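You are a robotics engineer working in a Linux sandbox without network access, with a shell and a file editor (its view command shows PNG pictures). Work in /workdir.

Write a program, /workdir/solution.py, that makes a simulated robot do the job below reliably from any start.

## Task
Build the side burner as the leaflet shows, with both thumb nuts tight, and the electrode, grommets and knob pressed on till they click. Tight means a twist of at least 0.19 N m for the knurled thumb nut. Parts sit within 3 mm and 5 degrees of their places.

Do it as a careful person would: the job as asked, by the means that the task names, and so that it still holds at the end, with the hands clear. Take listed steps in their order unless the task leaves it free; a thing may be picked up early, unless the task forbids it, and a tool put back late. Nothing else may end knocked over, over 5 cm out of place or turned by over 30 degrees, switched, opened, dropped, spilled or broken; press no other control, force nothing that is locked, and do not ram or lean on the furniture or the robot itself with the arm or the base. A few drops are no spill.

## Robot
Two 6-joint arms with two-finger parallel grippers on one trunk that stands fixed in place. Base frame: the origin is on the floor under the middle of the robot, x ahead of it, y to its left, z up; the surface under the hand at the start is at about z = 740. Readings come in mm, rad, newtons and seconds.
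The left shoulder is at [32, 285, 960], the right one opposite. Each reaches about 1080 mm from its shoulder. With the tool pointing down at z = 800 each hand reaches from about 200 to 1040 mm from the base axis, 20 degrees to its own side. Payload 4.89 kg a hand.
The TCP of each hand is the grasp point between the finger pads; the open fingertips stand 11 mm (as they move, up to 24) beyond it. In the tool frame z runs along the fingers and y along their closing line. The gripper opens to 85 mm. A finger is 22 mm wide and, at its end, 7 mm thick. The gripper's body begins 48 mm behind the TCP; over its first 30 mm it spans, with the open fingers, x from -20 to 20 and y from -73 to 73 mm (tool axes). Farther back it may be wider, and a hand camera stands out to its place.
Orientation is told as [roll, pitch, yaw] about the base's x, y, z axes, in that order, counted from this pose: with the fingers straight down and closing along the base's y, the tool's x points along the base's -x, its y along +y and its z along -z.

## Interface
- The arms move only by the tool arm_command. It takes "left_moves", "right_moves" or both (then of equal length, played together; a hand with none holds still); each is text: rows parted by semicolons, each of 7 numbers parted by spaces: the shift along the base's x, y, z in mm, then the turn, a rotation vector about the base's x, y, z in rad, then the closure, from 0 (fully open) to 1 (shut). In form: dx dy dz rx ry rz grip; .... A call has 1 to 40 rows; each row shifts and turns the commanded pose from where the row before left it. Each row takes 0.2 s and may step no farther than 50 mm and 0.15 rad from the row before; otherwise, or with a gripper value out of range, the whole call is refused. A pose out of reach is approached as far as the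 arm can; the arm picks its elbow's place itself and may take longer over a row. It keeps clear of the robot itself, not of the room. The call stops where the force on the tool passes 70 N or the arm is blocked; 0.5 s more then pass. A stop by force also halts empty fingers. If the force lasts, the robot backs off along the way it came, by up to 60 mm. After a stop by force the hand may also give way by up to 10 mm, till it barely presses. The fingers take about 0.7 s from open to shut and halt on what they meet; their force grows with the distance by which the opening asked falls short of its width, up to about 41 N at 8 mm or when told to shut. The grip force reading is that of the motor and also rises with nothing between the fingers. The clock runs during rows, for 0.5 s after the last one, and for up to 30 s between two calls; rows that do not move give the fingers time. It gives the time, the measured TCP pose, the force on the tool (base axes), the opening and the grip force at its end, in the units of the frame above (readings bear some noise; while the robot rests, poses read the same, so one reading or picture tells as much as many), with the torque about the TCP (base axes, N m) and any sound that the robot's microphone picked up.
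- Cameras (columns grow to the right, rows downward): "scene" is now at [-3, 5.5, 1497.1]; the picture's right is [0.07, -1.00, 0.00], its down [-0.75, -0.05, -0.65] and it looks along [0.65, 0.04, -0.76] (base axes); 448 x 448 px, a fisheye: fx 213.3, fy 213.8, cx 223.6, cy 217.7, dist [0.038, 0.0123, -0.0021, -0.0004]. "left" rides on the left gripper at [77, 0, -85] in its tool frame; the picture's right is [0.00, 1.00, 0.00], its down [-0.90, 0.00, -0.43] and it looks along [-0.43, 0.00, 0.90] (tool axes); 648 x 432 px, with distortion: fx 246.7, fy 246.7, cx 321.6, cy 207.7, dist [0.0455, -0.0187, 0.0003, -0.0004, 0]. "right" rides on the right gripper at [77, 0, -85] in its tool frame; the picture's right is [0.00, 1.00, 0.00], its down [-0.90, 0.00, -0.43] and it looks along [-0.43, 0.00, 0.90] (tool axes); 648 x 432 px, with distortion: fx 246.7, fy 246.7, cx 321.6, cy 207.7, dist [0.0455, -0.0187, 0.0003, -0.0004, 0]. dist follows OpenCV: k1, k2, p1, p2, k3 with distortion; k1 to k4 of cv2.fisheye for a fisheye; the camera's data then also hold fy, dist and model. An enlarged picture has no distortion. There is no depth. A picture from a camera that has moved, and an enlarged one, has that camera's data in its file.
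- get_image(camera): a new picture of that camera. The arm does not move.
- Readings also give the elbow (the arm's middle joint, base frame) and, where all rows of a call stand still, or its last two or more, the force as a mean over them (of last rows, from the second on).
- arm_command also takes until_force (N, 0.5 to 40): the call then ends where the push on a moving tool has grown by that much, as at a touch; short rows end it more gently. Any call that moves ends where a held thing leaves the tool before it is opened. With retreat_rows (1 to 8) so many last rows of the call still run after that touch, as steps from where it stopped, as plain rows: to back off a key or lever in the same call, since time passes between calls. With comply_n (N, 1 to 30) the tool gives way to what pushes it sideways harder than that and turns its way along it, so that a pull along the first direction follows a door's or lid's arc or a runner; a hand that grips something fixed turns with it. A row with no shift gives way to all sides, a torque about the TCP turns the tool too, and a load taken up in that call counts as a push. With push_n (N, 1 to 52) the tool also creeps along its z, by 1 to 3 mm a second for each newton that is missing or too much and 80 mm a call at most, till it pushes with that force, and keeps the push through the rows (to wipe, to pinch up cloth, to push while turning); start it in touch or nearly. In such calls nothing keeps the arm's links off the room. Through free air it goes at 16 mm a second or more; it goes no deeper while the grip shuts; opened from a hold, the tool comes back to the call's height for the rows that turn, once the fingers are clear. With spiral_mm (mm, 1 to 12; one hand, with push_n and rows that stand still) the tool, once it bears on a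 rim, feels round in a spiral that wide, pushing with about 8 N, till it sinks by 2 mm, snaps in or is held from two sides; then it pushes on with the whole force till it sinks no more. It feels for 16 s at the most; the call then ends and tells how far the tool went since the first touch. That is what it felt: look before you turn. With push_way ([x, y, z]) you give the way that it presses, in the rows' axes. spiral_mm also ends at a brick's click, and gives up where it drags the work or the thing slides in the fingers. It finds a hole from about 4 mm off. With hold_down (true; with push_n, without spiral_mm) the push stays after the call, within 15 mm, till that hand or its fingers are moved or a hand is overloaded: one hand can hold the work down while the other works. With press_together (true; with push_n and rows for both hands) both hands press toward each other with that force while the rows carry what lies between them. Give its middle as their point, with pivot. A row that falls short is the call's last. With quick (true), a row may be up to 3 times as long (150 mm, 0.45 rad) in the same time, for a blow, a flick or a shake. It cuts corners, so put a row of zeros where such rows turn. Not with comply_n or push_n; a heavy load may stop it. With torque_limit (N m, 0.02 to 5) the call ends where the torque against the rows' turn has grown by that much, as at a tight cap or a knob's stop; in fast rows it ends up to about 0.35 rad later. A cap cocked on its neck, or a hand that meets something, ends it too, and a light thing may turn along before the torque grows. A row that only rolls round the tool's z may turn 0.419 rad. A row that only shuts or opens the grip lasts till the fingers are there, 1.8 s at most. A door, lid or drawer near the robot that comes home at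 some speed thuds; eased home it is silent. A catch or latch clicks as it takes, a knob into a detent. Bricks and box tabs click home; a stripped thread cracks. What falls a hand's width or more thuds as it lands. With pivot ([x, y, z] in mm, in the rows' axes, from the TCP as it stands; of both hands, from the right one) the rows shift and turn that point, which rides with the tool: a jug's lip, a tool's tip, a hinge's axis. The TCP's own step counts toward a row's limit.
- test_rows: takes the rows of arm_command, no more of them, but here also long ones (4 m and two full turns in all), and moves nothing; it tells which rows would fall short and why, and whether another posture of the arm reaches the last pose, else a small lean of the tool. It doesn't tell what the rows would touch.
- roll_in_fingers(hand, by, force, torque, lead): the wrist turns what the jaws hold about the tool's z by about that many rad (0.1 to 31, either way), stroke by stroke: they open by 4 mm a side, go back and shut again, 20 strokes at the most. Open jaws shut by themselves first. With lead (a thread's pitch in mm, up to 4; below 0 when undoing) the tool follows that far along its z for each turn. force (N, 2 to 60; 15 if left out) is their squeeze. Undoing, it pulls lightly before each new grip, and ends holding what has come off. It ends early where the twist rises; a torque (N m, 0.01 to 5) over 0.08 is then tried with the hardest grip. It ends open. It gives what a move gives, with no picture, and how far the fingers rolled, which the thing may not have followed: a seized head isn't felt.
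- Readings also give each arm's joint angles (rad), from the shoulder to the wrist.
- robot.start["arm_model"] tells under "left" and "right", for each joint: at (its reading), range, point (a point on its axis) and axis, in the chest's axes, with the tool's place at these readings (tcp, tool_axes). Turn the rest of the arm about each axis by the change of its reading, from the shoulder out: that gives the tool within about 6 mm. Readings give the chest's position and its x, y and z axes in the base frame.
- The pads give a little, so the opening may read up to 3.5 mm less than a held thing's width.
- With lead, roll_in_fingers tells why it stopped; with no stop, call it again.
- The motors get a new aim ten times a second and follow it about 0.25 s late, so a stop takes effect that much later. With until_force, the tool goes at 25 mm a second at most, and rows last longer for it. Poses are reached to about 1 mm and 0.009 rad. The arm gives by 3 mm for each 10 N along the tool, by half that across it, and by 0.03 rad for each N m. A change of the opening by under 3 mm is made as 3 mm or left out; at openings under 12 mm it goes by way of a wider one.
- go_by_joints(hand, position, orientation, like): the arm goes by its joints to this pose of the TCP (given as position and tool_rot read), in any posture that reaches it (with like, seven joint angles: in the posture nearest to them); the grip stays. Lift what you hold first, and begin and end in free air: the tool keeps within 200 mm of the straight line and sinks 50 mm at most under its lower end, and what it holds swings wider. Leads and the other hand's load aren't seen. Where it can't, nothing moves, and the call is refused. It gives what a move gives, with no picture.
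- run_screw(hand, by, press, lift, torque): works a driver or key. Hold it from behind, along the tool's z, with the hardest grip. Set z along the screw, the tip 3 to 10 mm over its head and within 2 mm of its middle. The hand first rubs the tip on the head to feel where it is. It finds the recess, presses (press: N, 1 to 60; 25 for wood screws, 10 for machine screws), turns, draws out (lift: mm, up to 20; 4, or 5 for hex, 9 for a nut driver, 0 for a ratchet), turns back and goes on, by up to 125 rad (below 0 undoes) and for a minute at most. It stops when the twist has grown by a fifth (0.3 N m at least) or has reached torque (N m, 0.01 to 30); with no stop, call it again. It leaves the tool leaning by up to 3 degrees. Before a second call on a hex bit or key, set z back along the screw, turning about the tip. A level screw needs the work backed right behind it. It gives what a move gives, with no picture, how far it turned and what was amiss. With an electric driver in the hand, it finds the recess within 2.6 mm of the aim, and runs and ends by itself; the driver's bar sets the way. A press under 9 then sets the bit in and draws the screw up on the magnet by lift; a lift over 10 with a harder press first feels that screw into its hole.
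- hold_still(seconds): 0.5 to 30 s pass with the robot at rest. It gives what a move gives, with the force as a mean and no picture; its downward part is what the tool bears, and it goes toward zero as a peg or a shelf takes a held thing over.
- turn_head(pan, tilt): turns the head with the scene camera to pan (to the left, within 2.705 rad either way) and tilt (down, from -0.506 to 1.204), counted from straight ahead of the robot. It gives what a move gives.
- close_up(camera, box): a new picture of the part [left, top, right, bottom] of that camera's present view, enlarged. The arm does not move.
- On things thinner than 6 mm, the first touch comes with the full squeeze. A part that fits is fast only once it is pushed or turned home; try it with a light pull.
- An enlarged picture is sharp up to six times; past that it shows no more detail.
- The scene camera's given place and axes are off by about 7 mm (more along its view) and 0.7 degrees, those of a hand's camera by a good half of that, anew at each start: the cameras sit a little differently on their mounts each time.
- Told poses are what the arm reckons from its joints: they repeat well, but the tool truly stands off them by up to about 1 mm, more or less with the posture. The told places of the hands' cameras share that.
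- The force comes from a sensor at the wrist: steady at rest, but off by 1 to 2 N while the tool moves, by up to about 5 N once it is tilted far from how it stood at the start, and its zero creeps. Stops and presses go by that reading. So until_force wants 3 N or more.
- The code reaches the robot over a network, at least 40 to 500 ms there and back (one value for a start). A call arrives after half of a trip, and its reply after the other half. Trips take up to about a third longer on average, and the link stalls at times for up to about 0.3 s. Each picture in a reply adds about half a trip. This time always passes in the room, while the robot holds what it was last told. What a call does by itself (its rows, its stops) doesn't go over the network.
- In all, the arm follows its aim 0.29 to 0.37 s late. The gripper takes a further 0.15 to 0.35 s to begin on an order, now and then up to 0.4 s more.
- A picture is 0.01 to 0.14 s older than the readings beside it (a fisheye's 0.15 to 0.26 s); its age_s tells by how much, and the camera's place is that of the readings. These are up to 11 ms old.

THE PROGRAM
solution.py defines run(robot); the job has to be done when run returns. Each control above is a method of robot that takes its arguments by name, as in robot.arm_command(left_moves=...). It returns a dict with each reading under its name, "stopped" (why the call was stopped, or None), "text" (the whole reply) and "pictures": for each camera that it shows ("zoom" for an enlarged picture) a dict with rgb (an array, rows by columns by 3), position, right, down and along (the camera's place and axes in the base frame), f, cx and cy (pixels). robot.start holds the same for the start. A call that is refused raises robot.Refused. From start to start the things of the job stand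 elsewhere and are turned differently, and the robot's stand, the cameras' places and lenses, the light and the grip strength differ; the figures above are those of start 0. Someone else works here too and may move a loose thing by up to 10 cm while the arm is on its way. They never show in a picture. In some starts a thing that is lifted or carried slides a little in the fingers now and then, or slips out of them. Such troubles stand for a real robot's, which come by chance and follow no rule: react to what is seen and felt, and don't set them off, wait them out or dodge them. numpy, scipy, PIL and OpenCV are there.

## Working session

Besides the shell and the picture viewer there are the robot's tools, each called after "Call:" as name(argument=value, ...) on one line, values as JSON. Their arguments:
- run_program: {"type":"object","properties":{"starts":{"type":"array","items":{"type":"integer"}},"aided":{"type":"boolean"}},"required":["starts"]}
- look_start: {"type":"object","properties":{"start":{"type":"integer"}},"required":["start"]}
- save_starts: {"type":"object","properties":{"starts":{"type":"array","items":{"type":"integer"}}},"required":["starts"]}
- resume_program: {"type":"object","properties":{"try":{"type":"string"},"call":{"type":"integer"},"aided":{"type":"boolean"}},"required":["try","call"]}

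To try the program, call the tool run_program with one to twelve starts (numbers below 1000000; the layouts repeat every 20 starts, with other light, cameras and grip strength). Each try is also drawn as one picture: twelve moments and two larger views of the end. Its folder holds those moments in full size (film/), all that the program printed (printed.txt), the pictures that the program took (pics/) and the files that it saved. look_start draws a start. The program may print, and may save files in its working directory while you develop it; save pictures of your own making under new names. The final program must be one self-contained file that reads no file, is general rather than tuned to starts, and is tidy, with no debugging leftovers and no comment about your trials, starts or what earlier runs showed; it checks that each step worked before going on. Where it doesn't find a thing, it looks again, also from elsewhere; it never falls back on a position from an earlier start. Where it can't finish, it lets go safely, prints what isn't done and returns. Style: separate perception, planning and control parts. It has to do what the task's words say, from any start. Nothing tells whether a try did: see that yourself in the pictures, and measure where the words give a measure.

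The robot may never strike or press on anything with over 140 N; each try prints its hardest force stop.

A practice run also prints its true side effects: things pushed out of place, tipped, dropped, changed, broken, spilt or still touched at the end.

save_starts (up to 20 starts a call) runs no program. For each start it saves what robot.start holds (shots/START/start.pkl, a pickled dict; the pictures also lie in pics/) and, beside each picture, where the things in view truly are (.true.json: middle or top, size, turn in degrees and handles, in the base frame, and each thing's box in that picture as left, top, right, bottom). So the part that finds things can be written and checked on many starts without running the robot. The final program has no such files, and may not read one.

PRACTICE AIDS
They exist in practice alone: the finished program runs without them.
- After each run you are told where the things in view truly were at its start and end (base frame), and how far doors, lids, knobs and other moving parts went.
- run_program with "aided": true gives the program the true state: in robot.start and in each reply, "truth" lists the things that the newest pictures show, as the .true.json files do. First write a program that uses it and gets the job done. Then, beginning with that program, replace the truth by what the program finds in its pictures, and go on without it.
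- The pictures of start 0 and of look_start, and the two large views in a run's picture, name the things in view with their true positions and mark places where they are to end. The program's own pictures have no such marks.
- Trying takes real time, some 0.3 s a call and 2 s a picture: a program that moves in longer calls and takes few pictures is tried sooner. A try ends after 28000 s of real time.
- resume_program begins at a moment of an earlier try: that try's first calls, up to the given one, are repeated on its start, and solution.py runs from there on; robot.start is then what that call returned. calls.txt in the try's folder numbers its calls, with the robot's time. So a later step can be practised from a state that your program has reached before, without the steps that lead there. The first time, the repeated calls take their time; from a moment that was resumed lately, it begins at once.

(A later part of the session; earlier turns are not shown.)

```bash
cd /workdir/dev && cat src/80_job.py
```

```text
# ======================================================================================
# The job
# ======================================================================================

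SPARE_TRANSFERS = 14   # for each step
NUT_TORQUE = 0.3       # N m


class Builder:
    """Does the leaflet's steps in their order, with one hand at a time while the other one is parked."""

    def __init__(self, robot):
        self.hands = [Hand(robot, side) for side in ("left", "right")]
        self.scene = None
        self.surveys = 0
        self.in_doubt = False   # whether things may lie elsewhere than the scene says

    # ---- Moving about

    def park(self, hand):
        if not hand.parked:
            route = self.scene and Room(self.scene.around()).route(hand.arm, hand.pose, hand.parking, hand.blocks)
            hand.go(*(route or [hand.pose.shifted(UP * max(0, 950 - hand.pose.p[2])), hand.parking]))
            hand.parked = True

    def call_on(self, hand):
        """Leaves the table to this hand."""
        for other in self.hands:
            if other is not hand:
                self.park(other)

    def travel(self, hand, target):
        self.call_on(hand)
        route = Room(self.scene.around()).route(hand.arm, hand.pose, target, hand.blocks)
        if route is None:
            hand.failed_at.append(target)
            raise Trouble(f"the {hand.side} hand has no way to its next place")
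        hand.go(*route)

    # ---- Looking about

    def tour(self, hand, poses):
        """Pictures from poses high over the table."""
        self.call_on(hand)
        hand.asked_opening, views = FULL_OPENING, []
        for pose in filter(None, map(hand.arm.within_reach, poses)):
            route = Room(self.scene.around()).route(hand.arm, hand.pose, pose, hand.blocks) if self.scene else [pose]
            if route:
                hand.go(*route)
                views.append(hand.look())
        return views

    def find_pan(self, views):
        """The bare pan's rough pose from these views, or else from new ones."""
        more = (view for hand in self.hands for view in self.tour(hand, survey_poses(hand.arm)))
        pan = next(filter(None, map(spot_pan, itertools.chain(views, more))), None)
        if pan is None:
            raise Trouble("the pan isn't to be seen")
        return pan

    def calibrate(self, hand, pan):
        """Finds how the hand's camera sits on its mount. Gives the pan's pose and the views."""
        for _ in range(3):
            views = self.tour(hand, calibration_poses(hand.arm, pan))
            mount, fitted, fits = calibrate(views, pan)
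            dbg('calibrated', hand.side, mount.p, turn_of(mount.R), fitted.p, fitted.yaw, np.array(fits) * 10)  #D
            if len(fits) > 4 and min(fits) > 0.15:
                hand.mount = mount
                return fitted, views
            pan = self.find_pan(views[::-1])
        raise Trouble(f"the {hand.side} camera doesn't show the pan well")

    def prepare(self):
        """Calibrates the cameras on the pan and finds all things."""
        pan, close, wide = self.find_pan([hand.first_view for hand in self.hands]), [], []
        for hand in self.hands:
            pan, of_pan = self.calibrate(hand, pan)
            of_table = self.tour(hand, survey_poses(hand.arm))
            hand.table_tint = table_tint_in(of_table)
            for view in of_pan + of_table:
                view.table_tint = hand.table_tint
            close, wide = close + of_pan, wide + of_table
        self.scene = Scene(pan)
        self.scene.others.append(find_leaflet(wide, pan))
        self.scene.table = take_stock(self.scene, close + wide)
        find_things(self.scene, self.scene.table)
        dbg_scene(self.scene)  #D

    def survey(self):
        """Looks over the table anew, for the things that aren't where they were."""
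        views = []
        for hand in sorted(self.hands, key=lambda hand: hand.parked):
            poses = pan_poses(hand.arm, self.scene.pan.pose, self.surveys) + survey_poses(hand.arm, self.surveys)
            views += self.tour(hand, poses)
        self.surveys, self.in_doubt = self.surveys + 1, False
        table, mistaken = take_stock(self.scene, views), []
        for _ in range(4):
            wrong = [thing for thing in find_things(self.scene, table, mistaken) if not self.study(thing)]
            mistaken += wrong
            if not wrong:
                break
        for seat in self.scene.free(self.scene.next_step):
            part = Thing(seat.kind, self.scene.pan.pose @ seat.pose)
            if self.scene.missing(seat.kind) and not any(overlapping(part, other) for other in self.scene.others):
                self.scene.others.append(part)
                self.study(part)
        dbg_scene(self.scene)  #D

    def hand_near(self, thing):
        return min(self.hands, key=lambda hand: norm(thing.middle - hand.arm.hub) + 100 * hand.parked)

    def close_views(self, hand, thing, border):
        """Enlarged pictures of the thing, from two directions."""
        hand.asked_opening = FULL_OPENING
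        for pose in viewpoints(hand, thing, self.scene.around(thing), 2):
            self.travel(hand, pose)
            yield hand.look(thing.skin, border)

    def study(self, thing, hand=None):
        """Looks closely at a loose part, if need be also around it, to update its pose. Tells whether it is there."""
        hand = hand or self.hand_near(thing)

        def found_within(span, least_score):
            views = list(self.close_views(hand, thing, span + 4))
            found = examine(thing, views, self.scene, span, least_score) if views else None
            dbg_thing('studied', hand, thing, found)  #D
            thing.pose = found.pose if found else thing.pose
            return bool(found)

        there = found_within(10, 0.42) or (found_within(40, 0.18) and found_within(10, 0.18))
        if not there:
            self.scene.others.remove(thing)
        return there

    # ---- Handling

    def consider(self, thing, plan):
        """The transfer that plan gives for the thing, once the hand that is to make it has looked at it closely."""
        hand = self.hand_near(thing)
        for _ in self.hands:
            if not self.study(thing, hand):
                self.in_doubt = True
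                raise Trouble(f"the {thing.kind.name} isn't where it was seen")
            transfer = plan(self.hands, self.scene, thing)
            if transfer is None or transfer.hand is hand:
                break
            hand = transfer.hand
        return transfer

    def choose(self, step):
        """The next transfer that brings a part nearer to one of the step's free seats, or makes room for that."""
        scene, kind = self.scene, step[0].kind
        if self.in_doubt or not scene.loose(kind):
            self.survey()
        pairs = sorted((min(((norm(thing.pose.p - scene.pan.pose(seat.pose.p)), thing, seat)
                             for seat in scene.free(step)), key=lambda pair: pair[0]) for thing in scene.loose(kind)),
                       key=lambda pair: pair[0])
        for _, thing, seat in pairs:
            plans = [(thing, functools.partial(plan_step, seat=seat))]
            plans += [(neighbour, plan_aside) for neighbour in neighbours(thing, scene)]
            transfer = next(filter(None, itertools.starmap(self.consider, plans)), None)
            if transfer:
                return transfer
        self.in_doubt = True
        raise Trouble(f"no {kind.name} is to be seen within reach")

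    def take(self, transfer):
        """Grips the part."""
        hand, thing, handle = transfer.hand, transfer.thing, transfer.handle
        back = run_up(thing.pose @ transfer.hold)
        hand.asked_opening = handle.opening
        self.travel(hand, (thing.pose @ transfer.hold).shifted(back))
        shift = confirm(thing, hand.look(thing.skin), self.scene.around(thing))
        if shift is None:
            hand.failed_at.append(hand.pose)
            raise Trouble(f"the {thing.kind.name} has moved")
        thing.pose = thing.pose.shifted(shift)
        grasp = thing.pose @ transfer.hold
        if hand.feel(grasp.shifted(0.5 * back), grasp, 20.0):
            hand.failed_at.append(grasp)
            raise Trouble(f"the fingers met something on their way to the {thing.kind.name}")
        hand.set_opening(max(0.0, handle.width - handle.give - thing.kind.squeeze))
        dbg_hand('gripped', hand, grasp)  #D
        if not hand.grips() or hand.opening > handle.width + 4:
            hand.failed_at.append(grasp)
            raise Trouble(f"the fingers didn't get the {thing.kind.name}")
        self.scene.others.remove(thing)
        hand.kind, hand.hold, hand.snapped = thing.kind, transfer.hold, False

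    def check_hold(self, hand):
        """Looks at how the part sits in the fingers."""
        if hand.grips():
            view = hand.look(hand.held.skin, 8)
            seen = held_pose(hand.held, view, self.scene.around())
            dbg_thing('held', hand, hand.held, seen and Thing(hand.kind, seen))  #D
            if seen:
                hand.hold = seen.inverse() @ view.tool
        if not hand.grips():
            raise Trouble(f"the {hand.kind.name} has left the fingers")

    def carry(self, hand, goal, target):
        """Carries the part over its target and looks at both. Gives the tool's pose at which the part is there."""
        scene = self.scene
        hand.go(hand.pose.shifted(UP * LIFT), speed=100)
        self.travel(hand, (target @ hand.hold).shifted(UP * goal.rise))
        self.check_hold(hand)
        if goal.seat:
            views = hand.look(), hand.look(target(hand.kind.shape.skin), 35)
            pan = track_pan(scene, *views, [hand.held, *scene.others])
            if pan is None:
                self.in_doubt = True
                raise Trouble("the pan isn't where it was")
            target = pan @ scene.pan.pose.inverse() @ target
            scene.pan.pose = pan
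        return target @ hand.hold

    def insert(self, hand, seat, home):
        """Lowers the held part till it has entered its seat. Tells whether it has."""
        def gap():
            return hand.measured.p[2] - home.p[2]

        home = dbg_disturb(home)  #D
        touched = hand.feel(home.shifted(UP * (seat.depth + 3)), home.shifted(UP * -7))
        dbg_hand('touched', hand, home)  #D
        if not touched or not hand.grips() or gap() > seat.depth + 4:
            return False
        if gap() > (1.0 if seat.fixing == "rest" else seat.free_gap):
            hand.push(8.0)
            hand.push(2.0)
            dbg_hand('pushed', hand, home)  #D
        if gap() > seat.free_gap:
            hand.push(10.0, spiral_mm=3.5)
            dbg_hand('spiral', hand, home)  #D
            hand.push(2.0)
            dbg_hand('eased', hand, home)  #D
        if hand.popped:
            raise Trouble("a push fit has come loose")
        return gap() <= seat.free_gap

    def fix(self, hand, seat):
        """Screws or presses home a part that has entered its seat. Tells whether it is then as fast as it should be."""
        if seat.fixing == "screw":
            hand.kind = None
            return any(hand.screw(STUD_PITCH, NUT_TORQUE) for _ in range(5))
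        return seat.fixing == "rest" or hand.press_home()

    def put(self, transfer):
        """Brings the held part into its seat."""
        hand, scene, seat = transfer.hand, self.scene, transfer.goal.seat
        in_pan = scene.pan.pose.inverse() @ transfer.target
        entered = scene.has_entered(transfer.thing, seat)
        fixed = entered and self.fix(hand, seat)
        if entered and seat in scene.clicked:
            scene.clicked.remove(seat)
            fixed = hand.snapped = True
        for _ in range(3):
            if hand.kind and not fixed:
                home = self.carry(hand, transfer.goal, scene.pan.pose @ in_pan)
                fixed = self.insert(hand, seat, home) and self.fix(hand, seat)
        if hand.kind and not fixed:
            hand.failed_at.append(hand.pose)
            self.in_doubt = True
            raise Trouble(f"the {seat.kind.name} doesn't go in")
        hand.let_go(max(transfer.handle.opening, hand.opening))
        part = Thing(seat.kind, scene.pan.pose @ in_pan)
        scene.others.append(part)
        views = itertools.chain([hand.look(part.skin, 10)], self.close_views(hand, part, 10))
        dbg_thing('built', hand, part, part)  #D
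        fixed, hand.snapped = fixed and (hand.snapped or seat.fixing != "press"), False
        if not fixed or not any(sits(part, view, scene.around(part)) for view in views):
            raise Trouble(f"the {seat.kind.name} doesn't sit as it should")
        scene.others.remove(part)
        scene.filled.append(seat)

    def set_down(self, hand, home):
        """Lowers the held part till it rests, which it should with the tool at home, and lets go of it."""
        hand.feel(home.shifted(UP * 3), home.shifted(UP * -8))
        dbg_hand('set down', hand, home)  #D
        part = hand.held
        hand.let_go(hand.opening + 12)
        self.scene.others.append(part)

    def recover(self, transfer):
        """Frees the hand after a trouble: a held part goes back to where it came from, or else straight down."""
        hand, origin = transfer.hand, transfer.thing.pose
        with contextlib.suppress(*SETBACKS):
            if hand.kind and hand.grips():
                self.set_down(hand, self.carry(hand, Goal({origin: 0.0}), origin))
        if hand.kind:
            self.in_doubt, self.scene.lost = True, hand.held
        with contextlib.suppress(*SETBACKS):
            if hand.kind and hand.grips():
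                floor = hand.pose.shifted(UP * (TABLE_Z - 5 - hand.held.skin[:, 2].min()))
                hand.feel(floor.shifted(UP * 10), floor)
        with contextlib.suppress(*SETBACKS):
            if hand.kind or hand.pose.p[2] < (origin @ transfer.hold).p[2] + LIFT:
                hand.let_go(min(FULL_OPENING, max(transfer.handle.opening, hand.opening + 5)))

    def advance(self, step):
        """Makes one transfer for the step."""
        transfer = None
        try:
            dbg_checkpoint(self)  #D
            transfer = self.choose(step)
            dbg_transfer(transfer)  #D
            self.take(transfer)
            if transfer.goal.seat:
                self.put(transfer)
            else:
                self.set_down(transfer.hand, self.carry(transfer.hand, transfer.goal, transfer.target))
        except SETBACKS as trouble:
            print(f"Trying anew, as {trouble}.")  #F
            dbg_trouble(trouble)  #D
            if transfer:
                self.recover(transfer)
        if any(hand.popped for hand in self.hands):
            self.scene.reopen()
            for hand in self.hands:
                hand.popped = False

    def complete(self, step):
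        """Works at the step till its seats are filled or an earlier one has come undone."""
        for hand in self.hands:
            hand.failed_at.clear()
        for _ in range(SPARE_TRANSFERS + 2 * len(step)):
            self.advance(step)
            if self.scene.next_step is not step:
                return
        raise Trouble(f"the {step[0].kind.name} can't be built in")

    def build(self):
        """Gives the seats that are left without their part."""
        try:
            self.prepare()
            for _ in range(3 * len(STEPS)):
                if self.scene.next_step:
                    self.complete(self.scene.next_step)
        except SETBACKS as trouble:
            print(f"Giving up, as {trouble}.")
        for hand in self.hands:
            with contextlib.suppress(*SETBACKS):
                self.park(hand)
        return self.scene.free(SEATS) if self.scene else SEATS


def run(robot):
    builder = Builder(robot)  #F
    builder = dbg_builder(robot)  #D
    left = builder.build()
    print("Not done: " + ", ".join(seat.kind.name for seat in left) if left else "The burner is built.")
    dbg_end()  #D
```

```bash
cd /workdir/dev && cat src/00_base.py src/15_kinds.py src/70_hand.py
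```

```text
"""Builds the side burner as its leaflet shows.

Lengths are in mm, angles in rad, forces in N, all in the robot's base frame unless said otherwise.
The file has four parts: the things' shapes, perception, planning and control; the job comes last.
"""
import contextlib
import functools
import itertools
import math
import re
from dataclasses import dataclass, replace

import cv2
import numpy as np
from scipy.spatial.distance import cdist
from scipy.spatial.transform import Rotation

# ======================================================================================
# Geometry
# ======================================================================================

EX, EY, UP = np.eye(3)
TOOL_DOWN = np.diag([-1.0, 1.0, -1.0])


def vec(*values):
    return np.array(values, float)


def norm(v):
    return float(np.linalg.norm(v))


def unit(v):
    v = np.asarray(v, float)
    return v / np.maximum(np.linalg.norm(v, axis=-1, keepdims=True), 1e-12)


def turn(rotvec):
    return cv2.Rodrigues(np.asarray(rotvec, float))[0]


def turn_of(matrix):
    return Rotation.from_matrix(matrix).as_rotvec()


def spin(angle):
    return turn(UP * angle)


def heading(angle):
    return vec(math.cos(angle), math.sin(angle), 0)


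def bearing(v):
    return math.atan2(v[1], v[0])


def all_round(count):
    return np.arange(count) * 2 * math.pi / count


def wrap(angle, period=2 * math.pi):
    return (angle + period / 2) % period - period / 2


def swing(a, b):
    """The rotation vector that takes the unit vector a to b by the shortest way."""
    axis = np.cross(a, b)
    if norm(axis) < 1e-9:
        return np.zeros(3) if a @ b > 0 else math.pi * unit(np.cross(a, EX + 0.1 * EY))
    return unit(axis) * math.atan2(norm(axis), a @ b)


class Pose:
    """A rigid transform: the place p and the axes R of a frame."""

    def __init__(self, p=(0, 0, 0), R=None):
        self.p = np.array(p, float)
        self.R = np.eye(3) if R is None else np.array(R, float)

    def __call__(self, points):
        return np.asarray(points, float) @ self.R.T + self.p

    def __matmul__(self, other):
        return Pose(self(other.p), self.R @ other.R)

    def local(self, points):
        return (np.asarray(points, float) - self.p) @ self.R

    def inverse(self):
        return Pose(-self.p @ self.R, self.R.T)

    def shifted(self, shift):
        return Pose(self.p + shift, self.R)

    def nudged(self, twist, pivot=(0, 0, 0)):
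        """Shifted by twist[:3] and turned by twist[3:] about the pivot, a point of its own frame."""
        R = turn(twist[3:]) @ self.R
        return Pose(self(pivot) + twist[:3] - R @ pivot, R)

    @property
    def axis(self):
        return self.R[:, 2]

    @property
    def yaw(self):
        return bearing(self.R[:, 0])

    @property
    def tilt(self):
        return math.acos(np.clip(self.R[2, 2], -1, 1))


def apart(a, b, distance=0.05, angle=0.001):
    return norm(a.p - b.p) > distance or norm(turn_of(a.R @ b.R.T)) > angle


def tool_axes(yaw, lean=(0, 0, 0)):
    """The tool's axes: fingers down, turned by yaw, then leant by a level rotation vector."""
    return turn(lean) @ spin(yaw) @ TOOL_DOWN


def yaw_and_lean(R):
    lean = swing(-UP, R[:, 2])
    return bearing((turn(-lean) @ R @ TOOL_DOWN)[:, 0]), lean



@dataclass(frozen=True, eq=False)
class Handle:
    """Where a thing can be gripped: across the y of frame, between two heights of that frame."""
    frame: Pose
    width: float
    low: float
    high: float
    length: float = 3.0   # of the patch that a pad can touch, along the frame's x
    cost: float = 0.0
    slack: float = 10.0   # by how much the fingers open wider than the width
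    give: float = 0.0     # by how much the width may shrink as the thing turns between the closing fingers

    @property
    def opening(self):
        return max(self.width + self.slack, 15.0)


def round_handles(width, low, high, rib_cost=0.0):
    """Handles all round a turned part; rib_cost is for those that put a pad on a rib on its x axis."""
    return tuple(Handle(Pose(R=spin(angle)), width, low, high, cost=rib_cost * (abs(math.sin(angle)) > 0.8))
                 for angle in all_round(24))


def flat_handles(places, width, low, high):
    """Handles on straight walls; places holds each one's direction, distance from the origin and cost."""
    return tuple(Handle(Pose(distance * heading(angle), spin(angle + flip)), width, low, high, 16.0, cost)
                 for angle, distance, cost in places for flip in (0, math.pi))


@dataclass(frozen=True, eq=False)
class Kind:
    """A kind of thing: what it looks like, how many there are and where it can be gripped."""
    name: str
    shape: Shape
    colour: str             # None: it has no colour to go by
    count: int = 1
    sameness: int = 0       # in how many turns about its axis it looks the same; 0: round
    rests: tuple = (0.0,)   # the tilts at which it may come to rest on a level top
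    leans: tuple = ()       # tilts that stand for all those at which it may lean on something
    shiny: bool = False     # shows its colour only on top
    handles: tuple = ()
    squeeze: float = 12.0   # by how much the opening asked falls short of its width

    def middle(self):
        return (self.shape.skin.min(0) + self.shape.skin.max(0)) / 2

    def radius(self):
        return float(np.linalg.norm(self.shape.skin - self.middle, axis=1).max())


TUMBLING = dict(rests=(0.0, math.pi / 2, math.pi), leans=(0.5, 1.0, 2.1, 2.6))
TIPPING = (0.22, 0.44, 0.66)
PAN_KIND = Kind("pan", PAN, "pale", sameness=1)
BOARD_KIND = Kind("parts board", BOARD, "wood", sameness=1)
LEAFLET_KIND = Kind("leaflet", LEAFLET, "pale", sameness=1)
BASE_KIND = Kind("burner base", BASE, "pale", sameness=2, rests=(0.0, math.pi), leans=(*TIPPING, 1.57, 2.7),
                 handles=round_handles(54, 6, 22))
NUT_KIND = Kind("thumb nut", NUT, "pale", 2, shiny=True, handles=round_handles(24.5, 4, 14.5), **TUMBLING)
ELECTRODE_KIND = Kind("electrode", ELECTRODE, "pale", handles=round_handles(12, 9, 31.5), **TUMBLING)
GROMMET_KIND = Kind("grommet", GROMMET, "red", 4, handles=round_handles(18, 7, 19), squeeze=8.0, **TUMBLING)
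RING_KIND = Kind("flame ring", RING, "brass", handles=round_handles(57, 6, 18), **TUMBLING)
CAP_KIND = Kind("burner cap", CAP, "dark", handles=round_handles(58, 6, 13), **TUMBLING)
SUPPORT_KIND = Kind("pan support", SUPPORT, "dark", sameness=4, leans=TIPPING,
                    handles=flat_handles([(math.pi / 4 + k * math.pi / 2, 32, 0) for k in range(4)], 6, 44, 55))
GUARD_KIND = Kind("wind guard", GUARD, None, 2, sameness=1, leans=(*TIPPING, 0.9),
                  handles=flat_handles([(angle, distance, cost) for angle in (0, math.pi / 2) for distance, cost
                                        in ((28, 0), (45, 1), (65, 3), (88, 9))], 1.5, 33, 55))
KNOB_KIND = Kind("knob", KNOB, "dark", handles=round_handles(38, 5, 24, rib_cost=4.0), **TUMBLING)
PART_KINDS = (BASE_KIND, NUT_KIND, ELECTRODE_KIND, GROMMET_KIND, RING_KIND, CAP_KIND, SUPPORT_KIND, GUARD_KIND,
              KNOB_KIND)


@dataclass(eq=False)
class Thing:
    kind: Kind
    pose: Pose
    score: float = 1.0

    @property
    def middle(self):
        return self.pose(self.kind.middle)

    @property
    def skin(self):
        return self.pose(self.kind.shape.skin)


@dataclass(frozen=True, eq=False)
class Seat:
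    """A part's place in the pan's frame."""
    kind: Kind
    pose: Pose
    depth: float        # how far above that place the part first meets what it goes on
    floor: float        # the height, in the part's frame, that the fingers have to keep above
    fixing: str = "rest"
    turns: int = 24     # in how many turns about its axis it may go in
    free_gap: float = 2.5   # a touch higher above that place than this means that the part hasn't found its way in


STEPS = [
    [Seat(BASE_KIND, Pose(), STUD_HEIGHT, 6.0, turns=2)],
    [Seat(NUT_KIND, Pose(stud + UP * 4), STUD_HEIGHT - 4, 3.0, "screw", free_gap=8.3) for stud in STUDS],
    [Seat(ELECTRODE_KIND, Pose(ELECTRODE_HOLE - UP * 9), 9.0, 11.0, "press", free_gap=4.0)],
    [Seat(GROMMET_KIND, Pose(hole - UP * 7), 7.0, 9.0, "press", free_gap=3.5) for hole in GROMMET_HOLES],
    [Seat(RING_KIND, Pose(UP * 16), 6.0, 7.0)],
    [Seat(CAP_KIND, Pose(UP * 28), 6.0, 7.0)],
    [Seat(SUPPORT_KIND, Pose(UP * 4.5), 7.5, 40.0, turns=4, free_gap=4.0)],
    [Seat(GUARD_KIND, Pose(GUARD_CORNER * (side, 1, 1), spin(angle)), 12.0, 30.0, turns=1)
     for side, angle in ((1, math.pi), (-1, -math.pi / 2))],
    [Seat(KNOB_KIND, Pose(STEM + UP * 3), 14.0, 6.0, "press", turns=1, free_gap=5.0)],
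]
SEATS = [seat for step in STEPS for seat in step]
PUSH_FITS = {seat.kind for seat in SEATS if seat.fixing == "press"}


class Scene:
    """What is known of the things on the table."""

    def __init__(self, pan):
        self.pan = Thing(PAN_KIND, pan)
        self.others = []    # the leaflet, the board and the loose parts
        self.filled = []    # the seats that have their part
        self.clicked = []   # the seats whose push fit has clicked, but may have come loose since
        self.lost = None    # the last part that left the fingers, where it was then
        self.table = None   # the map of the table as it was at first

    @property
    def built(self):
        return [Thing(seat.kind, self.pan.pose @ seat.pose) for seat in self.filled]

    @property
    def next_step(self):
        return next(filter(self.free, STEPS), None)

    def around(self, thing=None):
        """All things but this one."""
        return [other for other in (self.pan, *self.built, *self.others) if other is not thing]

    def loose(self, kind):
        return [thing for thing in self.others if thing.kind is kind]

    def free(self, seats):
        return [seat for seat in seats if seat not in self.filled]

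    def has_entered(self, thing, seat):
        """Whether the thing stands in the seat, and may be partly or wholly fixed there."""
        x, y, z = (self.pan.pose @ seat.pose).local(thing.pose.p)
        return seat.fixing != "rest" and math.hypot(x, y) < 5 and z < seat.free_gap and thing.pose.tilt < 0.15

    def reopen(self):
        """Counts the push fits as loose again, and the support that stands in them."""
        for seat, part in zip(list(self.filled), self.built):
            if seat.fixing == "press" or seat.kind is SUPPORT_KIND:
                self.filled.remove(seat)
                self.clicked.append(seat)
                self.others.append(part)

    def missing(self, kind):
        return max(0, kind.count - len(self.loose(kind)) - sum(seat.kind is kind for seat in self.filled))


# ======================================================================================
# Control
# ======================================================================================

TOUCH = 5.0                                # the force that counts as a touch
PRESSES = (12.0, 18.0, 23.0, 28.0, 34.0)   # a push fit gets these forces in turn


class Trouble(Exception):
    """Something didn't go as planned; the step is tried anew."""


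SETBACKS = (Trouble, ValueError, cv2.error)   # the last two can come of a picture with nothing to fit a shape to


class Hand:
    """One arm with its gripper and camera. Its pose is kept in the frame of its camera's told places."""

    def __init__(self, robot, side):
        start = robot.start
        self.robot, self.side, self.reply = robot, side, start
        self.arm = Arm(start["arm_model"][side], Pose(start["chest position"], np.array(start["chest axes"]).T))
        self.lens, self.mount, self.table_tint = start["pictures"][side], Pose(), None
        self.first_view = View(self.lens, self.opening, self.mount, None)
        self.pose, self.asked_opening = self.first_view.tool, FULL_OPENING
        self.offset = self.pose.p - self.reading("position")
        self.parking, self.parked = Pose((400, self.arm.side * 540, 1020), tool_axes(0)), False
        self.kind = self.hold = None   # of the part in the fingers; hold is the tool's pose in that part's frame
        self.snapped = False           # whether the part that it works on was heard to click home
        self.popped = False            # whether some other push fit was heard to come loose
        self.failed_at = []            # poses that the planner is to shun

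    # ---- Readings

    def reading(self, name):
        return np.array(self.reply[f"{self.side}_{name}"], float)

    @property
    def opening(self):
        return float(self.reading("gripper_width"))

    @property
    def measured(self):
        axes = Rotation.from_euler("xyz", self.reading("tool_rot")).as_matrix() @ TOOL_DOWN
        return Pose(self.reading("position") + self.offset, axes)

    @property
    def held(self):
        return Thing(self.kind, self.measured @ self.hold.inverse())

    @property
    def blocks(self):
        load = load_blocks(self.kind, self.hold) if self.kind else []
        return hand_blocks(*sorted((self.opening, self.asked_opening), reverse=True)) + load

    def grips(self):
        """Whether something keeps the fingers from closing as far as they were asked to."""
        return self.opening > self.asked_opening + 1.2

    # ---- Orders

    def order(self, control, **arguments):
        try:
            reply = getattr(self.robot, control)(**arguments)
        except self.robot.Refused as refusal:
            self.pose = self.measured
            raise Trouble(f"the robot refused an order: {refusal}") from refusal
        for sound in re.findall(r"snap|pop", "".join(re.findall(r"heard:.*", reply["text"]))):
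            self.popped = self.popped or (sound == "pop" and not self.snapped and self.kind not in PUSH_FITS)
            self.snapped = sound == "snap"
        return reply

    def follow(self, poses, **options):
        """Moves through the poses, one row each. Tells why it stopped, or None."""
        closure = min(1.0, max(0.0, 1 - self.asked_opening / FULL_OPENING))
        self.parked = False
        for first in range(0, len(poses), 40):
            rows = []
            for pose in poses[first:first + 40]:
                step = (*(pose.p - self.pose.p), *turn_of(pose.R @ self.pose.R.T), closure)
                rows.append(" ".join(f"{x:.5f}" for x in step))
                self.pose = pose
            self.reply = self.order("arm_command", **{f"{self.side}_moves": ";".join(rows)}, **options)
            short = "out of reach" in self.reply["text"]
            if short or self.reply["stopped"] or "push_n" in options:
                self.pose = self.measured
            if short:
                self.failed_at.append(poses[-1])
                raise Trouble(f"the {self.side} hand fell short of a pose")
            if self.reply["stopped"]:
                return self.reply["stopped"]
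        return None

    def go(self, *targets, speed=None):
        """A move through free air, gentler with a part in the fingers; it ends with the arm at rest."""
        step = 0.2 * (speed or (120.0 if self.kind else 200.0))
        poses = [pose for start, end in zip((self.pose, *targets), targets) for pose in self.arm.path(start, end, step)]
        stop = self.follow(poses + poses[-1:] * 2)
        if stop:
            raise Trouble(f"the {self.side} hand was stopped ({stop})")

    def feel(self, near, end, speed=8.0):
        """Goes by way of near to end, the last stretch at speed, till it touches something. Tells whether it did."""
        poses = self.arm.path(self.pose, near, 5.0, 0.05) + self.arm.path(near, end, speed * 0.2, 0.05)
        return self.follow(poses, until_force=TOUCH) is not None

    def push(self, force, **options):
        """Pushes straight down with this force, which stays till the next order."""
        self.follow([self.pose] * 5, push_n=force, push_way=[0.0, 0.0, -1.0], **options)

    def press_home(self):
        """Presses the held push fit harder and harder. Tells whether it has clicked."""
        for force in PRESSES:
            if not self.snapped:
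                self.push(force)
        self.push(2.0)
        return self.snapped

    def screw(self, pitch, torque):
        """Turns what the fingers hold for some strokes. Tells whether it has come tight."""
        self.reply = self.order("roll_in_fingers", hand=self.side, by=31.0, lead=pitch, torque=torque)
        self.pose, self.asked_opening = self.measured, self.opening
        return "rose to the torque" in self.reply["text"]

    def set_opening(self, opening):
        self.asked_opening = opening
        self.follow([self.pose])

    def let_go(self, opening):
        """Opens the fingers and draws them back."""
        self.kind = self.hold = None
        self.set_opening(opening)
        back = self.pose.shifted(run_up(self.pose))
        self.go(self.arm.within_reach(back) or back, speed=100)

    # ---- Pictures

    def camera_at(self, tool, opening):
        return Camera(self.lens, tool, opening, self.mount)

    def look(self, points=None, border=4.0):
        """A picture; with points, an enlarged one of them."""
        if points is None:
            picture = self.order("get_image", camera=self.side)["pictures"][self.side]
        else:
            camera = self.camera_at(self.pose, self.opening)
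            pixels = camera.project(points)
            pad = border / float(camera.pixel_size(np.mean(points, 0)))
            low, high = pixels.min(0) - pad, pixels.max(0) + pad
            half = camera.size / 2 * np.clip(((high - low) / camera.size).max(), 1 / 6, 1)
            middle = np.clip((low + high) / 2, half, camera.size - half)
            box = [int(round(x)) for x in (*(middle - half), *(middle + half))]
            picture = self.order("close_up", camera=self.side, box=box)["pictures"]["zoom"]
        view = View(picture, self.opening, self.mount, self.table_tint)
        dbg_view(self, picture)  #D
        self.pose = view.tool
        self.offset = (self.offset + self.pose.p - self.reading("position")) / 2
        return view
```

```bash
cd /workdir/dev && cat src/60_plan.py src/50_arm.py
```

```text
class Room:
    """The things that a hand has to keep clear of, as points on their surfaces."""

    def __init__(self, things):
        self.points = np.vstack([thing.skin for thing in things])

    def clearance(self, tool, blocks, beneath=0.8):
        """The least distance from blocks on the tool to the things. What lies wholly beneath them doesn't count."""
        least = 30.0
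        for frame, group in itertools.groupby(blocks, lambda block: block.frame):
            low, high = np.array([(block.low, block.high) for block in group]).transpose(1, 0, 2)
            pose = tool @ frame
            lowest = pose.p[2] + np.minimum(low * pose.R[2], high * pose.R[2]).sum(1).min()
            if lowest < TABLE_Z + 0.8:
                return lowest - TABLE_Z - 0.8
            local = pose.local(self.points[self.points[:, 2] > lowest - beneath])
            local = local[((local > low.min(0) - least) & (local < high.max(0) + least)).all(1)][:, None]
            out = np.maximum(np.maximum(low - local, local - high), 0)
            least = math.sqrt((out * out).sum(-1).min(initial=least ** 2))
        return least

    def links_clear(self, arm, joints):
        """Whether the forearm and the wrist keep off the table and the things."""
        tool, points, _ = arm.forward(joints)
        chain = [points[2], points[3], points[4], tool(UP * -242), tool(UP * -190)]
        balls = np.vstack([np.linspace(a, b, 5) for a, b in zip(chain, chain[1:])])
        tall = self.points[self.points[:, 2] > balls[:, 2].min() - LINK_RADIUS]
        return balls[:, 2].min() > TABLE_Z + LINK_RADIUS and cdist(tall, balls).min(initial=np.inf) > LINK_RADIUS

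    def allows(self, arm, tool, blocks, clearance):
        joints = arm.joints_for(tool)
        return (joints is not None and self.clearance(tool, blocks, clearance) >= clearance
                and self.links_clear(arm, joints))

    def stance(self, arm, tool, blocks, rise):
        """The clearance of a hand that comes down by rise to this pose; 0 if the arm can't do that."""
        clearance = self.clearance(tool, blocks)
        for part in (0.3, 0.6, 1.0):
            if clearance > LEAST_CLEARANCE:
                clearance = min(clearance, self.clearance(tool.shifted(part * rise), blocks))
        if clearance > LEAST_CLEARANCE and arm.joints_for(tool.shifted(rise)) is not None:
            joints = arm.joints_for(tool)
            if joints is not None and self.links_clear(arm, joints):
                return clearance
        return 0.0

    def route(self, arm, start, end, blocks):
        """Poses that lead from start to end over or round the things, as low as may be; None if there is no way."""
        at_ends = [(pose.p, self.clearance(pose, blocks, 15) - 1) for pose in (start, end)]

        def clear(pose):
            needed = min(15.0, *(least + 0.1 * norm((pose.p - place)[:2]) for place, least in at_ends))
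            return self.clearance(pose, blocks, 15) >= needed

        for detour, lift in itertools.product((0, 110, 220), (0, 20, 45, 75, 110, 150)):
            z = max(start.p[2], end.p[2]) + lift
            corners = [Pose((*pose.p[:2], z), pose.R) for pose in (start, end)]
            if detour:
                x = max(start.p[0], end.p[0]) - detour
                corners[1:1] = [Pose((min(pose.p[0], x), *pose.p[1:]), pose.R) for pose in corners]
            corners = [start, *(arm.within_reach(corner) for corner in corners), end]
            if None in corners:
                continue
            legs = [(a, b) for a, b in zip(corners, corners[1:]) if apart(a, b)] or [(start, end)]
            samples = [pose for a, b in legs for pose in arm.path(a, b, 12.0, 0.1)][:-1]
            if all(map(clear, samples)) and all(self.allows(arm, pose, blocks, 0) for pose in samples[::3]):
                return [b for _, b in legs]
        return None


def hand_blocks(opening, closing_to=None):
    return finger_blocks(opening, closing_to) + BODY_BLOCKS


def load_blocks(kind, hold):
    """The room that a held part takes; hold is the tool's pose in the part's frame."""
    frame, skins = hold.inverse(), [solid.skin(5.0) for solid in kind.shape.solids]
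    return [Block(skin.min(0), skin.max(0), frame) for skin in skins]


def camera_over(eye, axes):
    """The pose of the tool with these axes that has its camera at eye."""
    return Pose(eye - axes @ CAMERA_ON_TOOL.p, axes)


def calibration_poses(arm, pan):
    """Poses that show the pan from near and far, with the hand turned widely."""
    middle, poses = pan(EY * -20), []
    for yaw, back, side, height in ((-2.1, 50, 0, 260), (-2.1, 10, 0, 160), (0, 10, 0, 160), (0, 60, 130, 240),
                                    (0, 60, -130, 240), (2.1, 50, 0, 260), (2.1, 10, 0, 160)):
        yaw += bearing(middle - arm.hub)
        poses.append(camera_over(middle + spin(yaw) @ vec(-back, side, height), tool_axes(yaw)))
    return poses


def pan_poses(arm, pan, round_):
    """Poses that show the pan's top from the arm's side; each round looks from other places."""
    yaw = bearing(pan.p - arm.hub) + (0, 0.5, -0.5)[round_ % 3]
    return [camera_over(pan(EY * -20) + spin(yaw) @ vec(-back, arm.side * side, 200), tool_axes(yaw))
            for back, side in ((110, 20), (-10, 70))]


def survey_poses(arm, round_=0):
    """Poses that show the arm's half of the table; each round looks from other places."""
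    dx, dy = ((0, 0), (-50, -130), (50, 90))[round_ % 3]
    return [camera_over(vec(x + dx, arm.side * (y + dy), TABLE_Z + 270), tool_axes(0, -EY * pitch))
            for x, y, pitch in ((400, 190, 0), (590, 190, 0), (680, 190, 0.45), (760, 450, 0.2), (590, 450, 0),
                                (400, 450, 0))]


def viewpoints(hand, thing, others, count):
    """Poses of the tool from which its camera sees the thing well, from count directions."""
    room, blocks = Room([thing, *others]), hand_blocks(FULL_OPENING)
    skin = thing.skin
    points = skin[skin[:, 2] >= thing.middle[2]]
    points = points[::max(1, len(points) // 60)]
    yaw = bearing(thing.middle - hand.arm.hub)
    height = 175 + 0.9 * thing.kind.radius
    options = []
    for back, side, lean in itertools.product((0, 0.35, 0.7, 1.0), (0, -0.35, 0.35), (0, 0.3, 0.6)):
        axes = tool_axes(yaw, heading(yaw - math.pi / 2) * lean)
        eye = thing.middle + height * (UP - back * heading(yaw) + side * heading(yaw + math.pi / 2))
        tool = camera_over(eye, axes)
        seen = hand.camera_at(tool, FULL_OPENING).shows(points, others, 15).mean()
        options.append((seen - 0.15 * (lean + abs(back - 0.3) + 0.3 * abs(side)), eye, tool))
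    chosen = {}
    for _, eye, tool in sorted(options, key=lambda option: -option[0]):
        if all(norm(eye - other) > 0.45 * height for other in chosen.values()):
            if len(chosen) < count and room.allows(hand.arm, tool, blocks, 15):
                chosen[tool] = eye
    return list(chosen)


@dataclass(eq=False)
class Goal:
    """Where to put a part, coming down from rise above and with the fingers above floor.

    poses tells, for each pose that will do, what it costs to go on from there; they differ by turns about the vertical.
    With roll, a round part is turned about its axis till the fingers close level, and by roll more.
    """
    poses: dict
    floor: float = TABLE_Z + 1.6
    rise: float = 25.0
    seat: Seat = None
    roll: float = None

    @classmethod
    def of_seat(cls, seat, pan):
        pose = pan @ seat.pose
        poses = [pose @ Pose(R=spin(angle)) for angle in all_round(seat.turns)]
        return cls(dict.fromkeys(poses, 0.0), pose.p[2] + seat.floor, seat.depth + HOVER, seat)

    def targets(self, handle):
        rolled = Pose() if self.roll is None else Pose(R=spin(self.roll) @ handle.frame.R.T)
        return [(pose @ rolled, later) for pose, later in self.poses.items()]


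@dataclass(eq=False)
class Transfer:
    """One hand's way to take a thing to a goal; hold is the tool's pose in the thing's frame."""
    hand: object
    thing: Thing
    goal: Goal
    target: Pose
    handle: Handle
    hold: Pose
    cost: float


def run_up(tool):
    """From a grasp back to where the hand waits before it."""
    return unit(UP - tool.axis) * 65


@functools.cache
def pad_choices(low, high, length, lean):
    """Places for the middle of a fingertip's end, how much of a handle the pad then covers, and of its middle line."""
    axes = tool_axes(0, EY * lean)
    tips = np.array([(x, 0, z) for x in np.arange(-15, 15.1, 0.5) for z in np.arange(low - 15, high + 15, 0.5)])
    patch = np.array([[(x, 0, z) for z in np.linspace(low, high, 16)] for x in np.linspace(-0.5, 0.5, 5) * length])
    local = (patch - tips[:, None, None]) @ axes
    covered = (np.abs(local[..., 0]) < 10.8) & (local[..., 2] < 0) & (local[..., 2] > -34)
    aside, deep = local[..., 0].mean((1, 2)), -local[..., 2].mean((1, 2))
    return tips, covered.mean((1, 2)) * (high - low) - 0.01 * deep, covered[:, 2].mean(1) * (high - low), aside


def hold_on(handle, lean, floors, offset):
    """The tool's pose in the part's frame that covers most of the handle with the fingertips above each floor.

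    floors pairs a pose of the part with a height. Also gives the length of the handle that the pads cover.
    """
    tips, cover, line, aside = pad_choices(handle.low, handle.high, max(handle.length, handle.width / 2), lean)
    axes = tool_axes(0, EY * lean)
    merit = np.where(line >= 3, cover - 3 * (line < 5) - (1.15 if offset else 0.15) * np.abs(aside - offset), -np.inf)
    for pose, floor in floors:
        frame = pose @ handle.frame
        upward = frame.R[2]
        droop = np.abs(upward @ axes)[:2] @ (11, handle.opening / 2 + 7)
        merit = np.where(frame.p[2] + tips @ upward - droop >= floor, merit, -np.inf)
    best = int(np.argmax(merit))
    hold = handle.frame @ Pose(tips[best] - axes[:, 2] * fingertip(handle.width), axes)
    return hold, line[best] if np.isfinite(merit[best]) else 0.0


def lean_of(axes):
    return math.acos(np.clip(-axes[2, 2], -1, 1))


def makeshift_handles(thing):
    """Handles for a round part that lies with too little room at its sides: narrow ones, and skew ones."""
    handles = []
    for skew in all_round(24):
        frame = Pose(thing.middle, spin(bearing(thing.pose.axis) + skew))
        skin = frame.local(thing.skin)
        across = skin[np.abs(skin[:, 0]) < 12, 1]
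        frame = thing.pose.inverse() @ frame @ Pose(EY * (across.min() + across.max()) / 2)
        cost = 6 + 6 * abs(math.sin(2 * skew)) + 3 * abs(math.sin(skew))
        width, least = round(np.ptp(across)), np.ptp(thing.kind.shape.skin, axis=0).min()
        handles.append(Handle(frame, width, -4, 4, cost=cost, slack=6.0, give=width - least))
    return handles


def grasp_options(thing, goal, handles):
    """Ways to hold the thing both where it is and at the goal, each with its cost; the cheapest first."""
    leans = [sign * lean for lean in (0, 0.2, 0.4, 0.52, 1.05, 1.17, 1.37) for sign in (1, -1)][1:] + [math.pi / 2]
    leans += [lean - math.copysign(math.pi, lean) for lean in leans]
    floor, options = thing.skin[:, 2].min() + 1.6, []
    steepest = 0.05 if goal.seat and goal.seat.fixing == "screw" else 1.1
    for handle in handles:
        target = goal.targets(handle)[0][0]
        for lean in leans:
            axes = handle.frame.R @ tool_axes(0, EY * lean)
            taking, putting = thing.pose.R @ axes, target.R @ axes
            slant = abs(taking[2, 1])
            if lean_of(taking) > 1.1 or lean_of(putting) > steepest or slant > 0.72:
                continue
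            for higher, offset in ((0, 0), (0, 5), (0, -5), (BOARD_HEIGHT, 0)):
                hold, covered = hold_on(handle, lean, [(thing.pose, floor + higher), (target, goal.floor)], offset)
                if covered:
                    cost = (5 * (lean_of(taking) + lean_of(putting)) + 8 * slant + 20 * max(0, slant - 0.5)
                            + 0.5 * max(0, 10 - covered) + 12 * (covered < 5)
                            + handle.cost + 0.6 * abs(offset) + 0.15 * higher)
                    options.append((cost, handle, hold))
    return sorted(options, key=lambda option: option[0])


def transfers(hands, thing, goal, room, handles):
    """The ways to take the thing to the goal in one grip that leave the hand room at both ends; the cheapest first."""
    judged, waiting = {}, []

    def stance_cost(hand, tool, handle, rise):
        key = (hand.side, handle.opening, *np.round(np.r_[tool.p * 10, tool.R.ravel() * 100, rise]).astype(int))
        if key not in judged:
            clearance = room.stance(hand.arm, tool, hand_blocks(handle.opening, handle.width), rise)
            twist = abs(wrap(yaw_and_lean(tool.R)[0] - bearing(tool.p - hand.arm.hub)))
            reach = norm(tool(UP * -242) - hand.arm.hub)
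            failures = sum(not apart(tool, pose, 90, 0.3) for pose in hand.failed_at)
            judged[key] = np.inf if clearance <= LEAST_CLEARANCE else (
                0.25 * max(0, 8 - clearance) ** 2 + 0.15 * twist ** 2 + reach / 400 + max(0, reach - 850) / 30
                + 8 * failures)
        return judged[key]

    for cost, handle, hold in grasp_options(thing, goal, handles):
        waiting.sort(key=lambda way: way.cost)
        while waiting and waiting[0].cost < cost + min(goal.poses.values()) + 2:
            yield waiting.pop(0)
        grasp, skin = thing.pose @ hold, hold.local(thing.kind.shape.skin)
        if min(block.distance(skin).min() for block in hand_blocks(handle.opening)) < LEAST_CLEARANCE:
            continue
        for hand in hands:
            so_far = cost + stance_cost(hand, grasp, handle, run_up(grasp))
            if np.isfinite(so_far) and hand.arm.joints_for(grasp.shifted(UP * LIFT)) is not None:
                ways = [Transfer(hand, thing, goal, target, handle, hold,
                                 so_far + stance_cost(hand, target @ hold, handle, UP * goal.rise) + later)
                        for target, later in goal.targets(handle)]
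                waiting += [way for way in ways if np.isfinite(way.cost)]
    yield from sorted(waiting, key=lambda way: way.cost)


def plan_transfer(hands, thing, goal, others, more_handles=()):
    """The best way to take the thing to the goal in one grip; None if there is none."""
    room = Room(others)
    for way in itertools.islice(transfers(hands, thing, goal, room, [*thing.kind.handles, *more_handles]), 12):
        start, end = (thing.pose @ way.hold).shifted(UP * LIFT), (way.target @ way.hold).shifted(UP * goal.rise)
        if room.route(way.hand.arm, start, end, hand_blocks(way.handle.width) + load_blocks(thing.kind, way.hold)):
            return way
    return None


def cheapest(ways):
    return min(filter(None, ways), key=lambda way: way.cost, default=None)


def free_spots(scene, thing, count=3):
    """Roomy places on the table to set a part down on; first those that both hands reach."""
    points = Room(scene.around(thing)).points[::3, :2]
    inner = cv2.distanceTransform(scene.table.on_table, cv2.DIST_L2, 3) * scene.table.plan.cell
    spots = np.array(list(itertools.product(np.arange(380, 900, 20.0), np.arange(-600, 601, 20.0), [TABLE_Z])))
    columns, rows = np.round(scene.table.plan.cells(spots)).astype(int).T
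    room = np.minimum(cdist(spots[:, :2], points).min(1), inner[rows, columns] + 20) - thing.kind.radius
    merit = (np.minimum(room, 90) - 0.15 * np.maximum(np.abs(spots[:, 1]) - 150, 0) - 0.02 * np.abs(spots[:, 0] - 520)
             - 0.2 * np.maximum(spots[:, 0] - 740, 0))
    chosen = []
    for k in np.argsort(-merit):
        if len(chosen) < count and room[k] > 20 and all(norm(spots[k] - spot) > 130 for spot in chosen):
            chosen.append(spots[k])
    return chosen


def on_table(kind, axes, spot, turns=12):
    """Poses of a part that rests at the spot with these axes, turned all round about the vertical."""
    return [rested(kind, spin(angle) @ axes, spot, TABLE_Z) for angle in all_round(turns)]


def plan_aside(hands, scene, thing):
    """A transfer that takes the thing, as it lies or stands, to where there is more room; None if there is none."""
    lying = not thing.kind.sameness and abs(math.cos(thing.pose.tilt)) < 0.8
    for spot in free_spots(scene, thing):
        goal = Goal(dict.fromkeys(on_table(thing.kind, thing.pose.R, spot), 0.0))
        way = plan_transfer(hands, thing, goal, scene.around(thing), makeshift_handles(thing) if lying else ())
        if way:
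            return way
    return None


def neighbours(thing, scene):
    """The loose parts that may keep the hand from this one; the nearest first."""
    gaps = {other: cdist(other.skin, thing.skin).min()
            for other in scene.others if other is not thing and other.kind.handles}
    return sorted((other for other in gaps if gaps[other] < 50), key=gaps.get)


def plan_step(hands, scene, thing, seat):
    """The next transfer on the thing's way to its seat: straight there, or to where it can be gripped better."""
    kind, others = thing.kind, scene.around(thing)

    def to_seat(part):
        fit = kind is ELECTRODE_KIND or part.pose.tilt < STEEP
        return plan_transfer(hands, part, Goal.of_seat(seat, scene.pan.pose), others) if fit else None

    def to_feet(part):
        return plan_transfer(hands, part, Goal(dict.fromkeys(on_table(kind, np.eye(3), part.middle), 0.0)), others)

    def by_way_of(spot, tilt, onward):
        """The best transfer that leaves the part at the spot with this tilt, from where onward finds a way."""
        poses = on_table(kind, turn(EY * tilt), spot)
        if tilt == math.pi / 2 or (seat.turns < 24 and thing.pose.tilt < STEEP):
            ways = [onward(Thing(kind, pose)) for pose in poses]
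        else:
            ways = [onward(Thing(kind, rested(kind, np.eye(3), spot, TABLE_Z)))] * len(poses)
        costs = {pose: way.cost for pose, way in zip(poses, ways) if way}
        rolls = (0.0, math.pi) if tilt else (None,)
        return cheapest(plan_transfer(hands, thing, Goal(costs, roll=roll), others) for roll in rolls if costs)

    direct = to_seat(thing)
    if direct and direct.cost < 26:
        return direct
    stages = [(math.pi / 2, to_seat)] * (kind is ELECTRODE_KIND) + [(0.0, to_seat)]
    if thing.pose.tilt > STEEP and kind.radius < 27:
        stages.append((math.pi / 2, to_feet))
    elif thing.pose.tilt > 2:
        stages.append((TIPPED, to_seat))
    for (tilt, onward), spot in itertools.product(stages, free_spots(scene, thing)):
        way = by_way_of(spot, tilt, onward)
        if way:
            return cheapest([direct, way])
    return direct or plan_aside(hands, scene, thing)

# ======================================================================================
# Planning
# ======================================================================================

LEAST_CLEARANCE = 1.5
LINK_RADIUS = 70.0
LIFT = 30.0         # how far a part is lifted before it is carried off
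HOVER = 22.0        # how far above its first touch a part is held for a last look
TIPPED = 1.26       # a flat part that is let go on its rim at this tilt sinks onto its underside
CROSSING = 290.0    # how far a hand may go over to the other one's side


class Arm:
    """One arm's kinematics, in the posture family that it starts in."""

    def __init__(self, model, chest):
        moving = [k for k, axis in enumerate(model["axis"]) if norm(axis) > 0.5]
        self.rest = np.array(model["at"])[moving]
        self.limits = np.array(model["range"])[moving]
        self.points = chest(np.array(model["point"])[moving])
        self.axes = unit(np.array(model["axis"])[moving] @ chest.R.T)
        self.tool = chest @ Pose(model["tcp"], np.array(model["tool_axes"]).T)
        self.hub = self.points[0]
        self.side = math.copysign(1, self.hub[1])

    def forward(self, joints):
        """The tool's pose, and each joint's point and axis."""
        moved, points, axes = Pose(), [], []
        for point, axis, angle in zip(self.points, self.axes, joints - self.rest):
            points.append(moved(point))
            axes.append(moved.R @ axis)
            R = turn(axis * angle)
            moved = moved @ Pose(point - R @ point, R)
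        return moved @ self.tool, np.array(points), np.array(axes)

    def joints_for(self, pose, margin=0.06):
        """The joint angles that reach the pose with some room left at every joint, or None."""
        if pose.p[1] * self.side < -CROSSING or norm(pose(UP * -242) - self.hub) > 980:
            return None
        joints = self.rest.copy()
        slew = wrap(bearing(pose.p - self.hub) - bearing(self.tool.p - self.hub))
        joints[0] += slew * self.axes[0, 2]
        joints[5] += (yaw_and_lean(pose.R)[0] - yaw_and_lean(self.tool.R)[0] - slew) * self.axes[5, 2]
        for _ in range(25):
            tool, points, axes = self.forward(joints)
            error = np.r_[(pose.p - tool.p) / 300, turn_of(pose.R @ tool.R.T)]
            if norm(error) < 5e-4:
                joints[5] = wrap(joints[5])
                free = np.minimum(joints - self.limits[:, 0], self.limits[:, 1] - joints)
                cramped = not 0.4 < joints[4] < 2.5 or (joints[1] > 0.9 and points[3, 0] < 340 and points[3, 2] < 870)
                return joints if free.min() > margin and (margin < 0 or free[2] > 0.2 and not cramped) else None
            slopes = np.c_[np.cross(axes, tool.p - points) / 300, axes].T
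            step = np.linalg.solve(slopes.T @ slopes + 1e-3 * np.eye(6), slopes.T @ error)
            joints += step * min(1, 0.5 / np.abs(step).max())
        return None

    def within_reach(self, pose):
        """The pose, drawn toward the shoulder as far as the arm needs; None if that doesn't help."""
        inward = unit((self.hub - pose.p) * (1, 1, 0))
        nearer = (pose.shifted(inward * distance) for distance in range(0, 200, 10))
        return next((near for near in nearer if self.joints_for(near) is not None), None)

    def unwound_yaw(self, pose):
        """The tool's yaw, counted on so that a steady change between two poses stays in the wrist's range."""
        yaw = yaw_and_lean(pose.R)[0]
        joints = self.joints_for(pose, -0.2)
        if joints is None:
            return yaw
        rough = yaw_and_lean(self.tool.R)[0] + ((joints - self.rest) * self.axes[:, 2])[[0, 5]].sum()
        return rough + wrap(yaw - rough)

    def path(self, start, end, step=45.0, turn_step=0.13):
        """Poses along the straight line from start to end, easing in and out."""
        yaws = vec(self.unwound_yaw(start), self.unwound_yaw(end))
        if norm(turn_of(end.R @ start.R.T)) < 0.3 and abs(yaws[1] - yaws[0]) > 4 and norm(end.p - start.p) < 20:
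            yaws[1] = yaws[0] + wrap(yaws[1] - yaws[0])
        leans = [yaw_and_lean(pose.R)[1] for pose in (start, end)]
        length = max(norm(end.p - start.p) / step, (abs(yaws[1] - yaws[0]) + norm(leans[1] - leans[0])) / turn_step)
        count = max(1, math.ceil(length))
        speeds = np.r_[0.5, np.ones(count - 1), 0.5] if count > 1 else np.ones(1)
        return [Pose(start.p + part * (end.p - start.p),
                     tool_axes(yaws[0] + part * (yaws[1] - yaws[0]), leans[0] + part * (leans[1] - leans[0])))
                for part in np.cumsum(speeds) / speeds.sum()]
```

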